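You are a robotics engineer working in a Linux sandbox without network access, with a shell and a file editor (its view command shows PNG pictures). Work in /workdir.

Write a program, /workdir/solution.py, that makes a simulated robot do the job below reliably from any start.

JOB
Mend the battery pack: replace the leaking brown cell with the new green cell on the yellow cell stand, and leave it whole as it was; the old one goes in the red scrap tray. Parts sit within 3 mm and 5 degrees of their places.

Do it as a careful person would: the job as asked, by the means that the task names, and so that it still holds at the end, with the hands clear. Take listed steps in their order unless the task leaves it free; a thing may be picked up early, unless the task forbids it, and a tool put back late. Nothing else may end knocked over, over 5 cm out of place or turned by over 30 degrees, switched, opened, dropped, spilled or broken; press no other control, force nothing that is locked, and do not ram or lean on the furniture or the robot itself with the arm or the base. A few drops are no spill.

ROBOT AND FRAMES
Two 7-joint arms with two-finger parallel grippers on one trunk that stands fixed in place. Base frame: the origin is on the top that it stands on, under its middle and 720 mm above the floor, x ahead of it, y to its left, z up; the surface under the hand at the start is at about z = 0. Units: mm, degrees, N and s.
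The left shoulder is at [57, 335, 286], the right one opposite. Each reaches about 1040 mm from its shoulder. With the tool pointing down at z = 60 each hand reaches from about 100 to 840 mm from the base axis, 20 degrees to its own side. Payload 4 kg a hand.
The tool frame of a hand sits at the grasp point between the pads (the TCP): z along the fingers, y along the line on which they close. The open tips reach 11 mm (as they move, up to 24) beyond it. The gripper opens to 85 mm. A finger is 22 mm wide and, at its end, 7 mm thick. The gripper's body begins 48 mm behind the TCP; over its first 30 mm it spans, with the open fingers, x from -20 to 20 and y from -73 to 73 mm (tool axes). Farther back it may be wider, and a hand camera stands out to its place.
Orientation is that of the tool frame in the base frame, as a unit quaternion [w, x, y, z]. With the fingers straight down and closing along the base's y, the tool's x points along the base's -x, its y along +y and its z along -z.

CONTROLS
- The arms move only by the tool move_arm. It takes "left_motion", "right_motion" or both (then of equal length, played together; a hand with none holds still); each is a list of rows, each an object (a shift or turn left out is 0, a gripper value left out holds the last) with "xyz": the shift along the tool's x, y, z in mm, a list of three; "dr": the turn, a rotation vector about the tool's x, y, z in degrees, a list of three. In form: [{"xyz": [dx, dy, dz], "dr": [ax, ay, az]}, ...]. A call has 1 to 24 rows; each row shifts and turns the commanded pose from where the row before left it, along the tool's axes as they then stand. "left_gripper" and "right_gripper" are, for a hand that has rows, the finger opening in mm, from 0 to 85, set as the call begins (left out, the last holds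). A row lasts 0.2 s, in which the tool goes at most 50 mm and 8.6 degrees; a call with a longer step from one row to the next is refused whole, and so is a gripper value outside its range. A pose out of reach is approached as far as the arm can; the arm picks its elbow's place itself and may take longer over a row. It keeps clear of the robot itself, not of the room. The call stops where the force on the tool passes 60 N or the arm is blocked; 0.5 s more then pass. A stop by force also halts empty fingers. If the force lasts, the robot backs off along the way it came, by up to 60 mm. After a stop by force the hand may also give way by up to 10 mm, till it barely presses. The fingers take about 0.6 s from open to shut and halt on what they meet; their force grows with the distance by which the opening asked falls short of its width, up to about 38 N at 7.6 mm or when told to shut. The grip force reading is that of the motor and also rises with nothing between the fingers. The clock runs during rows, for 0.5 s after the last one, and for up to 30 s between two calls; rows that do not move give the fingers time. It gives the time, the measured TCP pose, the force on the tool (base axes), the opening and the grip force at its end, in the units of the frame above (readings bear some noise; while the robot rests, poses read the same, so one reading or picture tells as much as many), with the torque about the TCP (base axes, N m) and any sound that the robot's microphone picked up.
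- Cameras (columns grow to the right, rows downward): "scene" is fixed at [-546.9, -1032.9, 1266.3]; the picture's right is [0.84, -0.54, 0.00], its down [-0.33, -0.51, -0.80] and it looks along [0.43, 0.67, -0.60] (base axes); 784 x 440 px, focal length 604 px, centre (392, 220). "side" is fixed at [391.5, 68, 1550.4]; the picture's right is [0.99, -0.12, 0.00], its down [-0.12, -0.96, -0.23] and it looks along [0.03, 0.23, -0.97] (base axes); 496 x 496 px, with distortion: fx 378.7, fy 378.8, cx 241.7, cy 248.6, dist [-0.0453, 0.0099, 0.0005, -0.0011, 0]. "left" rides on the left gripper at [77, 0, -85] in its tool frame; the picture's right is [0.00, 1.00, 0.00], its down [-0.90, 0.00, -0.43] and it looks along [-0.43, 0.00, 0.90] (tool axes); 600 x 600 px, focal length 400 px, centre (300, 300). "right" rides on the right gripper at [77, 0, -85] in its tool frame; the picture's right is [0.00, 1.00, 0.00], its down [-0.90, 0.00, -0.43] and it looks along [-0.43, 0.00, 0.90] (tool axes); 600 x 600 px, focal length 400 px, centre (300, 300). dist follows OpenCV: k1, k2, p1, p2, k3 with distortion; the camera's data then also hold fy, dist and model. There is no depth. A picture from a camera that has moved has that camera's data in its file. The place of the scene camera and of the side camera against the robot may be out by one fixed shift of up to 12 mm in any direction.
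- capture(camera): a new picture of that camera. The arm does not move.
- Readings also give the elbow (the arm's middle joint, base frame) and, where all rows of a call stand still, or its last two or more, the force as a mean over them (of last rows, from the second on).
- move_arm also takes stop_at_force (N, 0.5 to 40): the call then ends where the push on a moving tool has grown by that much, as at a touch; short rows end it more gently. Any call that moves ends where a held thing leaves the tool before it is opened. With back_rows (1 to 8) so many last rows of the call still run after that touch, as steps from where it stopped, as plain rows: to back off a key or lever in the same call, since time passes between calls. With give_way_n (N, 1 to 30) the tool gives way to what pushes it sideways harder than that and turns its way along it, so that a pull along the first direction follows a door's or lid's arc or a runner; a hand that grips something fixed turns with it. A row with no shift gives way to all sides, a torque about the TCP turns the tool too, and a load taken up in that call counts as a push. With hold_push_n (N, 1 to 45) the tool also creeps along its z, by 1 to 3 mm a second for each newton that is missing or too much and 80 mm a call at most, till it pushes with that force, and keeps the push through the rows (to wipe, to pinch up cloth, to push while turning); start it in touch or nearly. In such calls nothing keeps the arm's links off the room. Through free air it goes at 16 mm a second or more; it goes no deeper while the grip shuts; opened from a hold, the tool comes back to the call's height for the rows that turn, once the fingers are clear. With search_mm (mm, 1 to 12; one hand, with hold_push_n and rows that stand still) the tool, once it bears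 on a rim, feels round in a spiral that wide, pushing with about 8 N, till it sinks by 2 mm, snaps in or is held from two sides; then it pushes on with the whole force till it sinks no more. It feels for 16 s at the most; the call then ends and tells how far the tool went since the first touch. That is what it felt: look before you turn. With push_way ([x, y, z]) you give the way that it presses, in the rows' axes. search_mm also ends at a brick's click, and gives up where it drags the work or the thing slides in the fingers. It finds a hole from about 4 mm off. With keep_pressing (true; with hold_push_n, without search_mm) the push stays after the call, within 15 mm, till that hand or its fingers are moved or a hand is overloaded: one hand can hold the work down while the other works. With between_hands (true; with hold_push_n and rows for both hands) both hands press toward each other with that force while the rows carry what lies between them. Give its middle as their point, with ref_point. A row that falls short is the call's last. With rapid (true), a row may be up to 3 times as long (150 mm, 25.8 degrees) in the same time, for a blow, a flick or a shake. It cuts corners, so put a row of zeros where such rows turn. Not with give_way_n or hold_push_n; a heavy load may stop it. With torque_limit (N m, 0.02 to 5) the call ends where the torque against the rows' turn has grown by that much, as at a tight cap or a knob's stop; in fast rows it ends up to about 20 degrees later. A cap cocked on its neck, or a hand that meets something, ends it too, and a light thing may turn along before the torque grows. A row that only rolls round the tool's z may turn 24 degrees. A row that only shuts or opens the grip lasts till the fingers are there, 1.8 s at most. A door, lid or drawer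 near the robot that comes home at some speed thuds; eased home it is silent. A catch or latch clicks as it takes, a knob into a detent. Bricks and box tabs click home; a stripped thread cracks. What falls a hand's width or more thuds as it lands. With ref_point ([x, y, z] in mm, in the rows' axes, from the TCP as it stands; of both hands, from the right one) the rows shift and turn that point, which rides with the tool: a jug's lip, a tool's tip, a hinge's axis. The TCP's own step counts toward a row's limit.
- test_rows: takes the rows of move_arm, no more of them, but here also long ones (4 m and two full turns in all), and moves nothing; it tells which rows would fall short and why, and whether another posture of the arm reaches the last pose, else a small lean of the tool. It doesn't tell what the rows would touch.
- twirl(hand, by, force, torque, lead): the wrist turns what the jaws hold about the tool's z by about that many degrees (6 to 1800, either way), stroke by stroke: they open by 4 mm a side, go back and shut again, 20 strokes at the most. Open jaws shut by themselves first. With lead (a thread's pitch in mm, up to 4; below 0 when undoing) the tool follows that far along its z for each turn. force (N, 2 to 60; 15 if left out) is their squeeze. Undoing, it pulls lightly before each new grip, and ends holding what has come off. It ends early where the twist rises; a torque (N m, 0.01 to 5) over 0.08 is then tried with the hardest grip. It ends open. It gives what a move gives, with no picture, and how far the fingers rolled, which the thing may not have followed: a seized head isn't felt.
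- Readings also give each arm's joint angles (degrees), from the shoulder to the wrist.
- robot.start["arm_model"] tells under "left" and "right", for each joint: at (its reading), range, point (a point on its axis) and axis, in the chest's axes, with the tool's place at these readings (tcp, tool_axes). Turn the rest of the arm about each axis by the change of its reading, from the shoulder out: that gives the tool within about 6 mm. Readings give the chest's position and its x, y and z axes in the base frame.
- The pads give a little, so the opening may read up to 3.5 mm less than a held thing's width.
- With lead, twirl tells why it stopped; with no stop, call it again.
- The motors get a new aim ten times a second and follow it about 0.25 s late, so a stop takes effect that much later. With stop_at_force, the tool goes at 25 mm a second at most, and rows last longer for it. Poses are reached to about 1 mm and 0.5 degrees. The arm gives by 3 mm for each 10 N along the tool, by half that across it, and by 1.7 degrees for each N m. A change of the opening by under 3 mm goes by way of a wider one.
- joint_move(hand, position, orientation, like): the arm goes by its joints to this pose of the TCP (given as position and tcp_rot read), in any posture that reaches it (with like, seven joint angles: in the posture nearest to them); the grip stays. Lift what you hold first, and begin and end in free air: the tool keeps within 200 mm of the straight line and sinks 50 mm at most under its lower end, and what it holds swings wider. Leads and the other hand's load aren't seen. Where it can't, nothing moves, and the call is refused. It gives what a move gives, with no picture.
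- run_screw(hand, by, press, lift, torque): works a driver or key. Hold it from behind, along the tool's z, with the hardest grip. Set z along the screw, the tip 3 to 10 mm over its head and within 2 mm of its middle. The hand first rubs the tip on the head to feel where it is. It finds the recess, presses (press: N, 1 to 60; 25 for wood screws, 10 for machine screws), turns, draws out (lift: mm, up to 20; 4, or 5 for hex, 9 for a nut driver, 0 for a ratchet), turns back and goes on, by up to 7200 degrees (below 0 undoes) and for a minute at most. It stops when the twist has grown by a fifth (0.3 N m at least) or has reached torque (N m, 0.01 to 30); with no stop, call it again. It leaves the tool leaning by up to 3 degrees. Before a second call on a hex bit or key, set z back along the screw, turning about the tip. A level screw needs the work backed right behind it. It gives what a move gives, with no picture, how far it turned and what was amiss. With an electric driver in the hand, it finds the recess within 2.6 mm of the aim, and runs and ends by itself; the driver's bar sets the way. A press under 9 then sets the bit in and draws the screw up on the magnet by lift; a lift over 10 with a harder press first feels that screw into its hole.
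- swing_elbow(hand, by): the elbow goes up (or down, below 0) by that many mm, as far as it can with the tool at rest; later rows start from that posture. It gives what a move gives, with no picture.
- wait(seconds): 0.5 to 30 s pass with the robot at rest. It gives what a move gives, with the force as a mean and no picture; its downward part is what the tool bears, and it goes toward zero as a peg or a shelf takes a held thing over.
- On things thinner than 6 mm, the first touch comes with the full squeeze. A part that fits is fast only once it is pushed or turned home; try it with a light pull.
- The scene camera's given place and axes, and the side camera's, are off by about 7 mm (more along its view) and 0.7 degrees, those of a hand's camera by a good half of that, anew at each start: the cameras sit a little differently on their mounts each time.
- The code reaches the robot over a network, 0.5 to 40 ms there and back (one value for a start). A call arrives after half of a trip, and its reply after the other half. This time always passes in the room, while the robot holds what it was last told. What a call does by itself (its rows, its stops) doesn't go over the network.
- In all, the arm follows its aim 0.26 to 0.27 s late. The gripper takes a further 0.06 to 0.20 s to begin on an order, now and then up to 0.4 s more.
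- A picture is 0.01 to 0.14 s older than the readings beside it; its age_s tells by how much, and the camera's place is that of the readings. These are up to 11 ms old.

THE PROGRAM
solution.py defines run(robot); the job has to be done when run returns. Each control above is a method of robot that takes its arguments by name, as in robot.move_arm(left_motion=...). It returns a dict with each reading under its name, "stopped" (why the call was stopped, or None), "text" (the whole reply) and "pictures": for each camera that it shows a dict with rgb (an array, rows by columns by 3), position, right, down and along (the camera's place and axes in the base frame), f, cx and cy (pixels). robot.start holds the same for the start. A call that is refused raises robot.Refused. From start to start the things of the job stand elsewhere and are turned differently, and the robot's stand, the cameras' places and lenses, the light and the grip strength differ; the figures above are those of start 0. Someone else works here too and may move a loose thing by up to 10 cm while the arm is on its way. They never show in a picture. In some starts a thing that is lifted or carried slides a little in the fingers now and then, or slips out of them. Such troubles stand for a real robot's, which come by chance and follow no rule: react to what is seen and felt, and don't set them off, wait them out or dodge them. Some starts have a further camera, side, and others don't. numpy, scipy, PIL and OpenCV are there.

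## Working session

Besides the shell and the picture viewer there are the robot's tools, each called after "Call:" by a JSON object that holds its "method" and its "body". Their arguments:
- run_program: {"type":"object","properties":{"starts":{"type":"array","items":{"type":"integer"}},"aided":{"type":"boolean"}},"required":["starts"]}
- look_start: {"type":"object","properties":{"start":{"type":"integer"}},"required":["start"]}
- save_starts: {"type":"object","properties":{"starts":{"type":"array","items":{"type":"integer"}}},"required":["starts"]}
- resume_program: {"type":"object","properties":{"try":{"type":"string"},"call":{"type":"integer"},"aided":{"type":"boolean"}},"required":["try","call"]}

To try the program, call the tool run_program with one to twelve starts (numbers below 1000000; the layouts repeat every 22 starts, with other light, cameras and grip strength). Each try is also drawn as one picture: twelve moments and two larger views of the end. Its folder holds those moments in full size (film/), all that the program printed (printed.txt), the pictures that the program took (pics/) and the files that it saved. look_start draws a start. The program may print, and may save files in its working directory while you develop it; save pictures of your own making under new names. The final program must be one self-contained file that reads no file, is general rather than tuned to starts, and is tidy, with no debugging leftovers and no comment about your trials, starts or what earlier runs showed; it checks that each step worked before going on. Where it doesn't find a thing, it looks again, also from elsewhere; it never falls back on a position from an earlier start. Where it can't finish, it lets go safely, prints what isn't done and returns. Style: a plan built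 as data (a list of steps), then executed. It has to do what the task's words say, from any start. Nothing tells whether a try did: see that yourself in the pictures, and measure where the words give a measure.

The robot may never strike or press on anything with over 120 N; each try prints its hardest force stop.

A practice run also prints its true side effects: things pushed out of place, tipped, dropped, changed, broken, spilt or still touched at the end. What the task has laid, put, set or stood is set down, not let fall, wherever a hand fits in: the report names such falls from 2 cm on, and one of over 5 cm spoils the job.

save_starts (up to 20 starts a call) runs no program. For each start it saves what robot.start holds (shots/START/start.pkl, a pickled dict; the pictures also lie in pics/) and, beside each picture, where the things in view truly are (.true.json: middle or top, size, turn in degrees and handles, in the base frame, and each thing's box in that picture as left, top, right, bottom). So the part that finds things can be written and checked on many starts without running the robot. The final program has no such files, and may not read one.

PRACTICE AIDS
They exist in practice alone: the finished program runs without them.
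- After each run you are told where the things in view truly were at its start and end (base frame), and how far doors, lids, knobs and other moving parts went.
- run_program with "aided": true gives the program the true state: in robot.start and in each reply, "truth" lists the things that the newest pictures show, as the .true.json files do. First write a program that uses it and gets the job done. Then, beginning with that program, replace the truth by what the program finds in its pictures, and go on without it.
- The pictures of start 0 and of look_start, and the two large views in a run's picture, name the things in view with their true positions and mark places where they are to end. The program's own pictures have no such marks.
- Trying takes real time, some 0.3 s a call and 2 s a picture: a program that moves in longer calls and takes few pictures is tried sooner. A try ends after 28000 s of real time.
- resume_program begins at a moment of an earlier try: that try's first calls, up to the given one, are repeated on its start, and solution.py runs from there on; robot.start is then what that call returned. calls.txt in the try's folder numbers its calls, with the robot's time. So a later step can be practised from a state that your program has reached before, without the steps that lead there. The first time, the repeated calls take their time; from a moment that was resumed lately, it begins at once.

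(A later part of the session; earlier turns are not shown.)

Call:
{"method": "run_program", "body": {"starts": [2235,2260,2274,2277,2278,2279,2280,2281,2282,2283,2284,2285], "aided": true}}

```text
start 2235: the program ran to its end; ended at 782 s after 418 calls; force stops 0; side effects: bp leaking on the floor; bp leaking was dropped, not set down; picture: runs/046_start2235/film.png
truly, at the start (base frame, mm): battery pack case middle [150.0, 27.0, 39.0], turned -126.0 degrees; green cell middle [322.0, -89.0, 33.0], turned 21.0 degrees; pack cover middle [161.0, 41.0, 61.0], turned -126.0 degrees; red scrap tray top [60.0, -170.0, 3.0], turned -90.0 degrees; leaflet middle [389.0, 172.0, 133.0], turned -103.0 degrees; yellow cell stand middle [180.0, -125.0, 10.0], turned -90.0 degrees
truly, at the end (base frame, mm): battery pack case middle [151.0, 26.0, 39.0], turned -126.0 degrees; green cell middle [188.0, 78.0, 37.0], turned -126.0 degrees; green cell middle [175.0, 59.0, 37.0], turned -126.0 degrees; green cell middle [161.0, 41.0, 37.0], turned -127.0 degrees; green cell middle [322.0, -89.0, 33.0], turned 21.0 degrees; green cell middle [134.0, 3.0, 37.0], turned -126.0 degrees; blue contact board middle [214.0, 225.0, 7.0], turned 90.0 degrees; pack cover middle [80.0, 174.0, 31.0], turned -155.0 degrees; red scrap tray top [60.0, -170.0, 3.0], turned -90.0 degrees; alcohol bottle cap middle [280.0, -660.0, 117.0], turned 90.0 degrees; parts washing cup middle [320.0, -560.0, 25.0], turned 90.0 degrees; cleaning alcohol bottle middle [280.0, -660.0, 58.0], turned 90.0 degrees; dusting brush middle [148.0, -515.0, 4.0], turned 10.0 degrees; blackened fuse middle [150.0, -400.0, 3.0], turned 100.0 degrees
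truly, parts that move: spares drawer slides from 0 (shut) to 280 (open) mm: 0 at the start, 0 to 0 on the way, -0 at the end; tool drawer slides from 0 (shut) to 280 (open) mm: 0 at the start, 0 to 0 on the way, 0 at the end
take the cover off: the left arm has lost the cover
take the cover off: the right arm has lost the cover
put the leaking cell in the scrap tray: the right arm has lost the old cell
put the leaking cell in the scrap tray: not found: old cell
put the leaking cell in the scrap tray: not found: old cell
put the leaking cell in the scrap tray: not found: old cell
put the leaking cell in the scrap tray: not found: old cell
put the leaking cell in the scrap tray: not found: old cell
put the leaking cell in the scrap tray: not found: old cell
put the leaking cell in the scrap tray: not found: old cell
Not done: put the leaking cell in the scrap tray; fit the new cell; see that the pack holds five green cells; fit the contact board; fit the cover; press the cover home and try it; take the hands away

start 2260: the program ran to its end; ended at 561 s after 297 calls; force stops 0; side effects: none; picture: runs/046_start2260/film.png
truly, at the start (base frame, mm): battery pack case middle [101.0, 159.0, 39.0], turned -175.0 degrees; green cell middle [234.0, 111.0, 33.0], turned -27.0 degrees; pack cover middle [118.0, 160.0, 61.0], turned -175.0 degrees; red scrap tray top [60.0, -170.0, 3.0], turned -90.0 degrees; leaflet middle [402.0, 185.0, 133.0], turned -87.0 degrees; yellow cell stand middle [180.0, -125.0, 10.0], turned -90.0 degrees
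truly, at the end (base frame, mm): battery pack case middle [100.0, 161.0, 39.0], turned -175.0 degrees; green cell middle [163.0, 166.0, 37.0], turned -174.0 degrees; green cell middle [140.0, 164.0, 37.0], turned -175.0 degrees; green cell middle [118.0, 162.0, 37.0], turned -175.0 degrees; green cell middle [94.0, 160.0, 37.0], turned 34.0 degrees; blue contact board middle [117.0, 162.0, 76.0], turned -175.0 degrees; pack cover middle [117.0, 162.0, 61.0], turned -175.0 degrees; red scrap tray top [60.0, -170.0, 3.0], turned -90.0 degrees; alcohol bottle cap middle [280.0, -660.0, 117.0], turned 90.0 degrees; parts washing cup middle [320.0, -560.0, 25.0], turned 90.0 degrees; cleaning alcohol bottle middle [280.0, -660.0, 58.0], turned 90.0 degrees; dusting brush middle [148.0, -515.0, 4.0], turned 10.0 degrees; blackened fuse middle [150.0, -400.0, 3.0], turned 100.0 degrees
truly, parts that move: spares drawer slides from 0 (shut) to 280 (open) mm: 0 at the start, 0 to 0 on the way, 0 at the end; tool drawer slides from 0 (shut) to 280 (open) mm: 0 at the start, 0 to 0 on the way, 0 at the end
take the cover off: the left arm has lost the cover
fit the new cell: the right arm has lost the new cell
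fit the contact board: the right arm has lost the board
fit the contact board: no grasp takes the board to its place
The pack is mended.

start 2274: the program ran to its end; ended at 527 s after 277 calls; force stops 0; side effects: none; picture: runs/046_start2274/film.png
truly, at the start (base frame, mm): battery pack case middle [144.0, 59.0, 39.0], turned -45.0 degrees; green cell middle [101.0, 212.0, 33.0], turned -91.0 degrees; pack cover middle [132.0, 72.0, 61.0], turned -45.0 degrees; red scrap tray top [60.0, -170.0, 3.0], turned -90.0 degrees; leaflet middle [406.0, 78.0, 133.0], turned -107.0 degrees; yellow cell stand middle [180.0, -125.0, 10.0], turned -90.0 degrees
truly, at the end (base frame, mm): battery pack case middle [144.0, 58.0, 39.0], turned -45.0 degrees; green cell middle [147.0, 54.0, 37.0], turned 87.0 degrees; pack cover middle [131.0, 71.0, 61.0], turned -45.0 degrees; leaking brown cell middle [55.0, -192.0, 12.0], turned -41.0 degrees; red scrap tray top [60.0, -170.0, 3.0], turned -90.0 degrees; alcohol bottle cap middle [280.0, -660.0, 117.0], turned 90.0 degrees; parts washing cup middle [320.0, -560.0, 25.0], turned 90.0 degrees; cleaning alcohol bottle middle [280.0, -660.0, 58.0], turned 90.0 degrees; dusting brush middle [148.0, -515.0, 4.0], turned 10.0 degrees; blackened fuse middle [150.0, -400.0, 3.0], turned 100.0 degrees
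truly, parts that move: spares drawer slides from 0 (shut) to 280 (open) mm: 0 at the start, 0 to 0 on the way, 0 at the end; tool drawer slides from 0 (shut) to 280 (open) mm: 0 at the start, 0 to 0 on the way, 0 at the end
fit the new cell: the right arm has lost the new cell
fit the contact board: the fingers shut to 0 mm instead of on the board
The pack is mended.

start 2277: the program ran to its end; ended at 411 s after 229 calls; force stops 0; side effects: none; picture: runs/046_start2277/film.png
truly, at the start (base frame, mm): battery pack case middle [198.0, 41.0, 39.0], turned -99.0 degrees; green cell middle [100.0, 148.0, 33.0], turned 27.0 degrees; pack cover middle [201.0, 58.0, 61.0], turned -99.0 degrees; red scrap tray top [60.0, -170.0, 3.0], turned -90.0 degrees; leaflet middle [391.0, 116.0, 133.0], turned -80.0 degrees; soldering station plug middle [774.0, 500.0, 20.0], turned 90.0 degrees; yellow cell stand middle [180.0, -125.0, 10.0], turned -90.0 degrees; soldering station cord middle [818.0, 515.0, 38.0]; soldering station switch middle [764.0, 669.0, 47.0], slid to 0.0 (shut 0.0, open 8.0)
truly, at the end (base frame, mm): battery pack case middle [198.0, 42.0, 39.0], turned -99.0 degrees; green cell middle [198.0, 36.0, 37.0], turned -39.0 degrees; pack cover middle [201.0, 59.0, 61.0], turned -99.0 degrees; leaking brown cell middle [55.0, -190.0, 12.0], turned -40.0 degrees; red scrap tray top [60.0, -170.0, 3.0], turned -90.0 degrees; alcohol bottle cap middle [280.0, -660.0, 117.0], turned 90.0 degrees; parts washing cup middle [320.0, -560.0, 25.0], turned 90.0 degrees; cleaning alcohol bottle middle [280.0, -660.0, 58.0], turned 90.0 degrees; dusting brush middle [148.0, -515.0, 4.0], turned 10.0 degrees; blackened fuse middle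 [150.0, -400.0, 3.0], turned 100.0 degrees
truly, parts that move: soldering station switch slides from 0 (shut) to 8 (open) mm: 0 at the start, 0 to 0 on the way, 0 at the end; spares drawer slides from 0 (shut) to 280 (open) mm: 0 at the start, 0 to 0 on the way, 0 at the end; tool drawer slides from 0 (shut) to 280 (open) mm: 0 at the start, 0 to 0 on the way, 0 at the end
fit the contact board: the right arm has lost the board
fit the cover: the right arm has lost the cover
The pack is mended.

start 2278: the program ran to its end; ended at 591 s after 318 calls; force stops 0; side effects: none; picture: runs/046_start2278/film.png
truly, at the start (base frame, mm): battery pack case middle [150.0, 110.0, 39.0], turned -73.0 degrees; green cell middle [103.0, -68.0, 9.0], turned -108.0 degrees; pack cover middle [145.0, 127.0, 61.0], turned -73.0 degrees; red scrap tray top [60.0, -170.0, 3.0], turned -90.0 degrees; leaflet middle [325.0, 128.0, 133.0], turned -90.0 degrees; yellow cell stand middle [157.0, -112.0, 10.0], turned -111.0 degrees
truly, at the end (base frame, mm): battery pack case middle [151.0, 109.0, 39.0], turned -73.0 degrees; green cell middle [153.0, 103.0, 37.0], turned -26.0 degrees; pack cover middle [146.0, 126.0, 61.0], turned -73.0 degrees; leaking brown cell middle [49.0, -184.0, 12.0], turned 143.0 degrees; red scrap tray top [60.0, -170.0, 3.0], turned -90.0 degrees; parts washing cup middle [320.0, -560.0, 25.0], turned 90.0 degrees; cleaning alcohol bottle middle [280.0, -660.0, 58.0], turned 90.0 degrees; dusting brush middle [148.0, -515.0, 4.0], turned 10.0 degrees
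truly, parts that move: spares drawer slides from 0 (shut) to 280 (open) mm: 0 at the start, 0 to 0 on the way, 0 at the end; tool drawer slides from 0 (shut) to 280 (open) mm: 0 at the start, 0 to 0 on the way, 0 at the end
fit the new cell: the right arm has lost the new cell
fit the contact board: no grasp takes the board to its place
fit the cover: the right arm has lost the cover
The pack is mended.

start 2279: the program ran to its end; ended at 428 s after 235 calls; force stops 0; side effects: none; picture: runs/046_start2279/film.png
truly, at the start (base frame, mm): battery pack case middle [150.0, 27.0, 39.0], turned -126.0 degrees; green cell middle [322.0, -89.0, 33.0], turned 21.0 degrees; pack cover middle [161.0, 41.0, 61.0], turned -126.0 degrees; red scrap tray top [60.0, -170.0, 3.0], turned -90.0 degrees; leaflet middle [389.0, 172.0, 133.0], turned -104.0 degrees; yellow cell stand middle [180.0, -125.0, 10.0], turned -90.0 degrees; parts washing cup middle [320.0, -560.0, 25.0], turned 90.0 degrees
truly, at the end (base frame, mm): battery pack case middle [148.0, 27.0, 39.0], turned -126.0 degrees; green cell middle [145.0, 23.0, 37.0], turned 75.0 degrees; pack cover middle [159.0, 41.0, 61.0], turned -126.0 degrees; leaking brown cell middle [66.0, -151.0, 12.0], turned 140.0 degrees; red scrap tray top [60.0, -170.0, 3.0], turned -90.0 degrees; alcohol bottle cap middle [280.0, -660.0, 117.0], turned 90.0 degrees; parts washing cup middle [320.0, -560.0, 25.0], turned 90.0 degrees; cleaning alcohol bottle middle [280.0, -660.0, 58.0], turned 90.0 degrees; dusting brush middle [148.0, -515.0, 4.0], turned 10.0 degrees; blackened fuse middle [150.0, -400.0, 3.0], turned 100.0 degrees
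truly, parts that move: spares drawer slides from 0 (shut) to 280 (open) mm: 0 at the start, 0 to 0 on the way, 0 at the end; tool drawer slides from 0 (shut) to 280 (open) mm: 0 at the start, 0 to 0 on the way, 0 at the end
put the leaking cell in the scrap tray: the right arm has lost the old cell
fit the new cell: the right arm has lost the new cell
The pack is mended.

start 2280: the program ran to its end; ended at 415 s after 226 calls; force stops 0; side effects: none; picture: runs/046_start2280/film.png
truly, at the start (base frame, mm): battery pack case middle [111.0, 94.0, 39.0], turned -78.0 degrees; green cell middle [177.0, -189.0, 33.0], turned 112.0 degrees; pack cover middle [108.0, 111.0, 61.0], turned -78.0 degrees; red scrap tray top [60.0, -170.0, 3.0], turned -90.0 degrees; leaflet middle [311.0, 147.0, 133.0], turned -97.0 degrees; yellow cell stand middle [180.0, -125.0, 10.0], turned -90.0 degrees
truly, at the end (base frame, mm): battery pack case middle [111.0, 95.0, 39.0], turned -78.0 degrees; green cell middle [112.0, 90.0, 37.0], turned 148.0 degrees; pack cover middle [107.0, 112.0, 61.0], turned -78.0 degrees; leaking brown cell middle [50.0, -182.0, 12.0], turned 144.0 degrees; red scrap tray top [60.0, -170.0, 3.0], turned -90.0 degrees; alcohol bottle cap middle [280.0, -660.0, 117.0], turned 90.0 degrees; parts washing cup middle [320.0, -560.0, 25.0], turned 90.0 degrees; cleaning alcohol bottle middle [280.0, -660.0, 58.0], turned 90.0 degrees; dusting brush middle [148.0, -515.0, 4.0], turned 10.0 degrees; blackened fuse middle [150.0, -400.0, 3.0], turned 100.0 degrees
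truly, parts that move: spares drawer slides from 0 (shut) to 280 (open) mm: 0 at the start, 0 to 0 on the way, 0 at the end; tool drawer slides from 0 (shut) to 280 (open) mm: 0 at the start, 0 to 0 on the way, 0 at the end
fit the cover: the right arm has lost the cover
The pack is mended.

start 2281: the program ran to its end; ended at 556 s after 272 calls; force stops 0; side effects: none; picture: runs/046_start2281/film.png
truly, at the start (base frame, mm): battery pack case middle [168.0, 194.0, 39.0], turned -35.0 degrees; green cell middle [182.0, 85.0, 33.0], turned 146.0 degrees; pack cover middle [154.0, 204.0, 61.0], turned -35.0 degrees; red scrap tray top [60.0, -170.0, 3.0], turned -90.0 degrees; leaflet middle [392.0, 90.0, 133.0], turned -87.0 degrees; soldering station switch middle [764.0, 669.0, 47.0], slid to 0.0 (shut 0.0, open 8.0); soldering station plug middle [774.0, 500.0, 20.0], turned 90.0 degrees; yellow cell stand middle [180.0, -125.0, 10.0], turned -90.0 degrees; soldering heat dial middle [808.0, 667.0, 48.0], turned to 0.0 degrees (shut 0.0, open 120.0); soldering station middle [788.0, 635.0, 12.0], turned 180.0 degrees; soldering station cord middle [818.0, 515.0, 38.0]
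truly, at the end (base frame, mm): battery pack case middle [169.0, 194.0, 39.0], turned -35.0 degrees; green cell middle [174.0, 190.0, 37.0], turned 157.0 degrees; pack cover middle [155.0, 204.0, 61.0], turned -35.0 degrees; leaking brown cell middle [52.0, -187.0, 12.0], turned -39.0 degrees; red scrap tray top [60.0, -170.0, 3.0], turned -90.0 degrees; parts washing cup middle [320.0, -560.0, 25.0], turned 90.0 degrees; cleaning alcohol bottle middle [280.0, -660.0, 58.0], turned 90.0 degrees; dusting brush middle [148.0, -515.0, 4.0], turned 10.0 degrees
truly, parts that move: soldering station switch slides from 0 (shut) to 8 (open) mm: 0 at the start, 0 to 0 on the way, 0 at the end; soldering heat dial turns from 0 (shut) to 120 (open) degrees: 0 at the start, 0 to 0 on the way, 0 at the end; spares drawer slides from 0 (shut) to 280 (open) mm: 0 at the start, 0 to 0 on the way, 0 at the end; tool drawer slides from 0 (shut) to 280 (open) mm: 0 at the start, 0 to 0 on the way, 0 at the end
fit the contact board: the board is not in its seat
fit the cover: the right arm has lost the cover
The pack is mended.

start 2282: the program ran to its end; ended at 485 s after 262 calls; force stops 0; side effects: none; picture: runs/046_start2282/film.png
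truly, at the start (base frame, mm): battery pack case middle [101.0, 159.0, 39.0], turned -175.0 degrees; green cell middle [234.0, 111.0, 33.0], turned -27.0 degrees; pack cover middle [118.0, 160.0, 61.0], turned -175.0 degrees; red scrap tray top [60.0, -170.0, 3.0], turned -90.0 degrees; leaflet middle [402.0, 185.0, 133.0], turned -87.0 degrees; yellow cell stand middle [180.0, -125.0, 10.0], turned -90.0 degrees; soldering station plug middle [774.0, 500.0, 20.0], turned 90.0 degrees; soldering station switch middle [764.0, 669.0, 47.0], slid to 0.0 (shut 0.0, open 8.0); soldering station cord middle [818.0, 515.0, 38.0]
truly, at the end (base frame, mm): battery pack case middle [101.0, 160.0, 39.0], turned -174.0 degrees; green cell middle [95.0, 160.0, 37.0], turned 55.0 degrees; pack cover middle [118.0, 162.0, 61.0], turned -174.0 degrees; leaking brown cell middle [53.0, -186.0, 12.0], turned -39.0 degrees; red scrap tray top [60.0, -170.0, 3.0], turned -90.0 degrees; alcohol bottle cap middle [280.0, -660.0, 117.0], turned 90.0 degrees; parts washing cup middle [320.0, -560.0, 25.0], turned 90.0 degrees; cleaning alcohol bottle middle [280.0, -660.0, 58.0], turned 90.0 degrees; dusting brush middle [148.0, -515.0, 4.0], turned 10.0 degrees; blackened fuse middle [150.0, -400.0, 3.0], turned 100.0 degrees
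truly, parts that move: soldering station switch slides from 0 (shut) to 8 (open) mm: 0 at the start, 0 to 0 on the way, 0 at the end; spares drawer slides from 0 (shut) to 280 (open) mm: 0 at the start, 0 to 0 on the way, 0 at the end
take the cover off: the left arm has lost the cover
fit the new cell: the right arm has lost the new cell
The pack is mended.

start 2283: the program ran to its end; ended at 442 s after 238 calls; force stops 0; side effects: none; picture: runs/046_start2283/film.png
truly, at the start (base frame, mm): battery pack case middle [127.0, 157.0, 39.0], turned -109.0 degrees; green cell middle [160.0, 3.0, 33.0], turned -153.0 degrees; pack cover middle [132.0, 174.0, 61.0], turned -109.0 degrees; red scrap tray top [60.0, -170.0, 3.0], turned -90.0 degrees; leaflet middle [351.0, 135.0, 133.0], turned -85.0 degrees; yellow cell stand middle [180.0, -125.0, 10.0], turned -90.0 degrees
truly, at the end (base frame, mm): battery pack case middle [127.0, 159.0, 39.0], turned -109.0 degrees; pack cover middle [132.0, 176.0, 61.0], turned -109.0 degrees; leaking brown cell middle [54.0, -187.0, 12.0], turned -39.0 degrees; red scrap tray top [60.0, -170.0, 3.0], turned -90.0 degrees; alcohol bottle cap middle [280.0, -660.0, 117.0], turned 90.0 degrees; parts washing cup middle [320.0, -560.0, 25.0], turned 90.0 degrees; cleaning alcohol bottle middle [280.0, -660.0, 58.0], turned 90.0 degrees; dusting brush middle [148.0, -515.0, 4.0], turned 10.0 degrees; blackened fuse middle [150.0, -400.0, 3.0], turned 100.0 degrees
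truly, parts that move: spares drawer slides from 0 (shut) to 280 (open) mm: 0 at the start, 0 to 0 on the way, 0 at the end; tool drawer slides from 0 (shut) to 280 (open) mm: 0 at the start, 0 to 0 on the way, 0 at the end
fit the new cell: the right arm has lost the new cell
The pack is mended.

start 2284: the program ran to its end; ended at 398 s after 211 calls; force stops 0; side effects: none; picture: runs/046_start2284/film.png
truly, at the start (base frame, mm): battery pack case middle [136.0, 32.0, 39.0], turned -54.0 degrees; green cell middle [171.0, -214.0, 33.0], turned -25.0 degrees; pack cover middle [126.0, 46.0, 61.0], turned -54.0 degrees; red scrap tray top [60.0, -170.0, 3.0], turned -90.0 degrees; leaflet middle [400.0, 130.0, 133.0], turned -103.0 degrees; parts washing cup middle [320.0, -560.0, 25.0], turned 90.0 degrees; alcohol bottle cap middle [280.0, -660.0, 117.0], turned 90.0 degrees; yellow cell stand middle [180.0, -125.0, 10.0], turned -90.0 degrees; dusting brush middle [148.0, -515.0, 4.0], turned 10.0 degrees; cleaning alcohol bottle middle [280.0, -660.0, 58.0], turned 90.0 degrees
truly, at the end (base frame, mm): battery pack case middle [135.0, 32.0, 39.0], turned -54.0 degrees; green cell middle [138.0, 27.0, 37.0], turned -103.0 degrees; pack cover middle [125.0, 46.0, 61.0], turned -54.0 degrees; leaking brown cell middle [70.0, -153.0, 12.0], turned 156.0 degrees; red scrap tray top [62.0, -167.0, 3.0], turned -90.0 degrees; alcohol bottle cap middle [280.0, -660.0, 117.0], turned 90.0 degrees; parts washing cup middle [320.0, -560.0, 25.0], turned 90.0 degrees; cleaning alcohol bottle middle [280.0, -660.0, 58.0], turned 90.0 degrees; dusting brush middle [148.0, -515.0, 4.0], turned 10.0 degrees; blackened fuse middle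 [150.0, -400.0, 3.0], turned 100.0 degrees
truly, parts that move: spares drawer slides from 0 (shut) to 280 (open) mm: 0 at the start, 0 to 0 on the way, 0 at the end; tool drawer slides from 0 (shut) to 280 (open) mm: 0 at the start, 0 to 0 on the way, 0 at the end
take the cover off: the left arm has lost the cover
put the leaking cell in the scrap tray: the right arm has lost the old cell
The pack is mended.

start 2285: the program ran to its end; ended at 670 s after 342 calls; force stops 0; side effects: none; picture: runs/046_start2285/film.png
truly, at the start (base frame, mm): battery pack case middle [201.0, 35.0, 39.0], turned -94.0 degrees; green cell middle [219.0, 166.0, 33.0], turned -70.0 degrees; pack cover middle [202.0, 52.0, 61.0], turned -94.0 degrees; red scrap tray top [60.0, -170.0, 3.0], turned -90.0 degrees; leaflet middle [402.0, 101.0, 133.0], turned -81.0 degrees; yellow cell stand middle [180.0, -125.0, 10.0], turned -90.0 degrees
truly, at the end (base frame, mm): battery pack case middle [200.0, 35.0, 39.0], turned -94.0 degrees; green cell middle [200.0, 29.0, 37.0], turned 62.0 degrees; pack cover middle [202.0, 53.0, 61.0], turned -94.0 degrees; leaking brown cell middle [53.0, -192.0, 12.0], turned -40.0 degrees; red scrap tray top [60.0, -170.0, 3.0], turned -90.0 degrees; alcohol bottle cap middle [280.0, -660.0, 117.0], turned 90.0 degrees; parts washing cup middle [320.0, -560.0, 25.0], turned 90.0 degrees; cleaning alcohol bottle middle [280.0, -660.0, 58.0], turned 90.0 degrees; dusting brush middle [148.0, -515.0, 4.0], turned 10.0 degrees; blackened fuse middle [150.0, -400.0, 3.0], turned 100.0 degrees
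truly, parts that move: spares drawer slides from 0 (shut) to 280 (open) mm: 0 at the start, 0 to 0 on the way, 0 at the end
take the cover off: the left arm has lost the cover
fit the new cell: the right arm has lost the new cell
fit the new cell: the right arm has lost the new cell
The pack is mended.
```

```bash
cd /workdir; cut -c1-170 runs/046_start2235/log.txt | grep -B6 -A4 "DROPPED ('old"; echo ...2260; cut -c1-170 runs/046_start2260/log.txt | grep -A9 "== put the leak"; cut -c1-170 runs/046_start2260/log.txt | tail -12; echo ...2281; cut -c1-170 runs/046_start2281/log.txt | grep -B12 -A24 "not in its seat"
```

```text
== find the leaking cell t212 c101 mem312
  #22 pack 0.96 n261 [150.7  26.1  39. ] err [-0.3  0.1  0. ] yaw -126.1/-126.0 tilt 0.0/0
== put the leaking cell in the scrap tray t217 c105 mem312
  #23 pack 0.99 n234 [150.6  26.6  39. ] err [-0.4  0.6  0. ] yaw -126.0/-126.0 tilt 0.0/0
   grasp right old cell gap 18.1 tcp [149.4  24.2  67.7] lean 13 F[ 0.1  0.1 -0.1]
  #24 held old cell 0.68 n64 d [ 0.  0. -0. -0.  0.  0.] [147.1  21.9 123.6] err [ 0.1 -0.1 -0.4] yaw -125.7/-126.0 tilt 0.1/0
  DROPPED ('old cell', 1, 1, 10, -9, 0) [132.   -2.  111.5]
put the leaking cell in the scrap tray: the right arm has lost the old cell
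  #25 pack 0.99 n279 [150.3  26.1  39. ] err [-0.7  0.1  0. ] yaw -126.0/-126.0 tilt 0.0/0
  #26 old cell NOT SEEN
  #27 old cell NOT SEEN
...2260
== put the leaking cell in the scrap tray t162 c83 mem310
  #20 pack 0.97 n287 [100.3 159.4  39. ] err [ 0.3 -0.6  0. ] yaw -175.3/-175.0 tilt 0.0/0
   grasp right old cell gap 17.3 tcp [ 93.  157.9  66.8] lean 13 F[0.1 0.1 0.2]
  #21 held old cell 0.73 n53 d [0. 0. 0. 0. 0. 0.] [ 95.2 158.6 124.5] err [ 0.2 -0.4 -0.5] yaw -175.3/-175.0 tilt 0.1/0
  #22 held old cell 0.79 n56 d [0. 0. 0. 0. 0. 0.] [  55.6 -177.8   71.2] err [0.6 0.2 0.2] yaw -130.8/-130.0 tilt 62.1/62
  #22 tray 0.95 n217 [  59.9 -170.4    3. ] err [-0.1 -0.4 -0. ] yaw 90.0/-90.0 tilt 0.0/None
   t192 c98 right [  70.7 -157.5   41.2] F[-0.4 -0.4 -0.1] gap 17.3 touch
  #23 tray 1.00 n233 [  60.2 -169.8    3. ] err [ 0.2  0.2 -0. ] yaw 90.1/-90.0 tilt 0.0/None
== fit the new cell t200 c103 mem313
  #24 new cell 1.00 n40 [233.6 110.5  32.5] err [-0.4 -0.5 -0.5] yaw 7.8/-27.0 tilt 0.0/0
   seat [117.2 161.5  86.3]
   t529 c271 right [117.4 161.6  86.4] F[ 1.1 -0.5 -1.1] gap 42.3 touch heard: snap
  #63 pack 0.96 n611 [100.  160.1  39. ] err [-0.   0.1  0. ] yaw -174.7/-175.0 tilt 0.0/0
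  #63 cover 0.92 n530 [116.9 161.7  62.1] err [-0.1 -0.3  1.1] yaw -174.7/-175.0 tilt 0.0/0
== press the cover home and try it t533 c275 mem338
  #64 pack 0.89 n680 [ 99.6 160.   39. ] err [-0.4  0.   0. ] yaw -174.6/-175.0 tilt 0.0/0
   grasp right cover gap 42.1 tcp [116.7 161.8  86.3] lean 0 F[ 0.1 -0.2 -0. ]
   t545 c282 right [116.7 161.9  86.3] F[-0.3  0.2  1. ] gap 42.1 touch
   weight 3.9
   t551 c285 right [116.6 162.3  86.1] F[ 0.4 -0.2  0.7] gap 42.1 touch
== take the hands away t554 c287 mem338
The pack is mended.
...2281
  #26 pack 0.96 n278 [168.9 193.6  39. ] err [-0.1 -0.4  0. ] yaw -34.5/-34.0 tilt 0.0/0
== fit the contact board t281 c135 mem384
  #27 board 0.76 n142 [ 64.9 150.4   7. ] err [-0.1  0.4  0. ] yaw -30.3/-30.0 tilt 0.0/0
  #28 board 1.00 n214 [ 64.8 150.6   7. ] err [-0.2  0.6  0. ] yaw -30.3/-30.0 tilt 0.0/0
   grasp right board gap 16.1 tcp [ 65.2 150.9  27.4] lean 0 F[ 0.1 -0.5  0.2]
  #29 held board 1.00 n157 d [ 0.  0.  0. -0.  0.  0.] [ 64.5 150.4  52.4] err [-0.5  0.4  0.4] yaw -30.4/-30.0 tilt 0.0/0
  #30 held board 1.00 n157 d [ 0.  0.  0. -0.  0.  0.] [114.6 146.  109. ] err [-0.4  0.  -0. ] yaw -34.4/-34.0 tilt 0.1/1
  #30 pack 0.91 n311 [168.8 193.9  39. ] err [-0.2 -0.1  0. ] yaw -34.6/-34.0 tilt 0.0/0
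   seat [154.6 203.7  96.4]
   t318 c152 right [154.5 204.1  96.5] F[ 0.4 -0.4  0.8] gap 16.1 touch
  #31 pack 0.96 n500 [169.1 194.4  39. ] err [0.1 0.4 0. ] yaw -34.8/-35.0 tilt 0.0/0
  #31 board 0.97 n177 [155.1 204.1  80.7] err [1.1 0.1 4.7] yaw -35.0/-35.0 tilt 2.0/0
fit the contact board: the board is not in its seat
  #32 pack 0.98 n239 [168.8 194.5  39. ] err [-0.2  0.5  0. ] yaw -34.6/-35.0 tilt 0.0/0
== fit the contact board t327 c160 mem384
  #33 board 0.93 n133 [154.2 204.3  79.9] err [0.2 0.3 3.9] yaw -34.9/-35.0 tilt 0.4/0
== fit the cover t334 c163 mem384
  #34 cover 0.99 n486 [ 340.5 -225.3   31. ] err [-0.5 -0.3  0. ] yaw -0.2/0.0 tilt 0.0/0
  #35 cover 0.94 n499 [ 340.7 -225.2   31. ] err [-0.3 -0.2  0. ] yaw -0.1/0.0 tilt 0.0/0
   grasp right cover gap 42.3 tcp [ 340.  -225.3   58. ] lean 0 F[0.2 0.1 0.2]
  #36 held cover 0.93 n489 d [ 0.  0.  0.  0.  0. -0.] [ 341.8 -225.3   75.2] err [-0.2 -0.3 -0.8] yaw -0.5/0.0 tilt 0.1/0
  DROPPED ('cover', 2, 1, 16, -6, 0) [ 342.9 -206.5   73.9]
fit the cover: the right arm has lost the cover
  #37 pack 0.93 n383 [169.1 194.3  39. ] err [0.1 0.3 0. ] yaw -34.7/-35.0 tilt 0.0/0
  #38 cover 0.86 n155 [ 336.4 -165.1   20.8] err [-0.6 -0.1 -0.2] yaw 7.5/7.0 tilt 90.0/90
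  #39 pack 0.91 n484 [169.4 193.9  39. ] err [ 0.4 -0.1  0. ] yaw -34.7/-35.0 tilt 0.0/0
  #39 board 0.96 n200 [154.9 204.2  77.2] err [0.9 0.2 1.2] yaw -34.7/-35.0 tilt 1.9/0
== fit the cover t389 c188 mem384
  #40 cover 0.94 n226 [ 336.5 -164.4   20.8] err [-0.5  0.6 -0.2] yaw 7.2/7.0 tilt 90.0/90
  #41 cover 0.89 n149 [ 336.2 -164.2   19.8] err [-0.8  0.8 -1.2] yaw 7.1/7.0 tilt 85.4/90
   grasp right cover gap 60.3 tcp [ 273.9 -175.3   37.4] lean 4 F[0.1 0.1 0. ]
  #42 held cover 0.82 n89 d [-0.7 -0.6 -1.1  0.1 -0.3  0.1] [ 335.7 -163.8   64.8] err [-1.3  0.2 -0.2] yaw 7.2/7.0 tilt 85.6/90
  #43 held cover 0.82 n89 d [ 0.2 -0.1 -0.2 -0.1 -0.7  0.2] [ 368.5 -226.1  134.7] err [-1.5 -0.1 -0.3] yaw 30.2/30.0 tilt 45.1/49
   grasp left cover gap 43.4 tcp [ 358.8 -210.1  152.6] lean 45 F[-0.3 -0.2  0.2]
  #44 held cover 0.66 n354 d [ 0.  0.  0.  0. -0.  0.] [ 365.3 -225.1   75.7] err [-0.7  0.9  0.7] yaw -0.1/0.0 tilt 0.3/2
   t466 c221 left [ 363.9 -225.    57.7] F[ 0.6 -0.6  0. ] gap 41.9 touch
  #45 cover 0.98 n483 [ 365.8 -224.3   31. ] err [-0.2 -0.3  0. ] yaw -0.1/0.0 tilt 0.0/0
```

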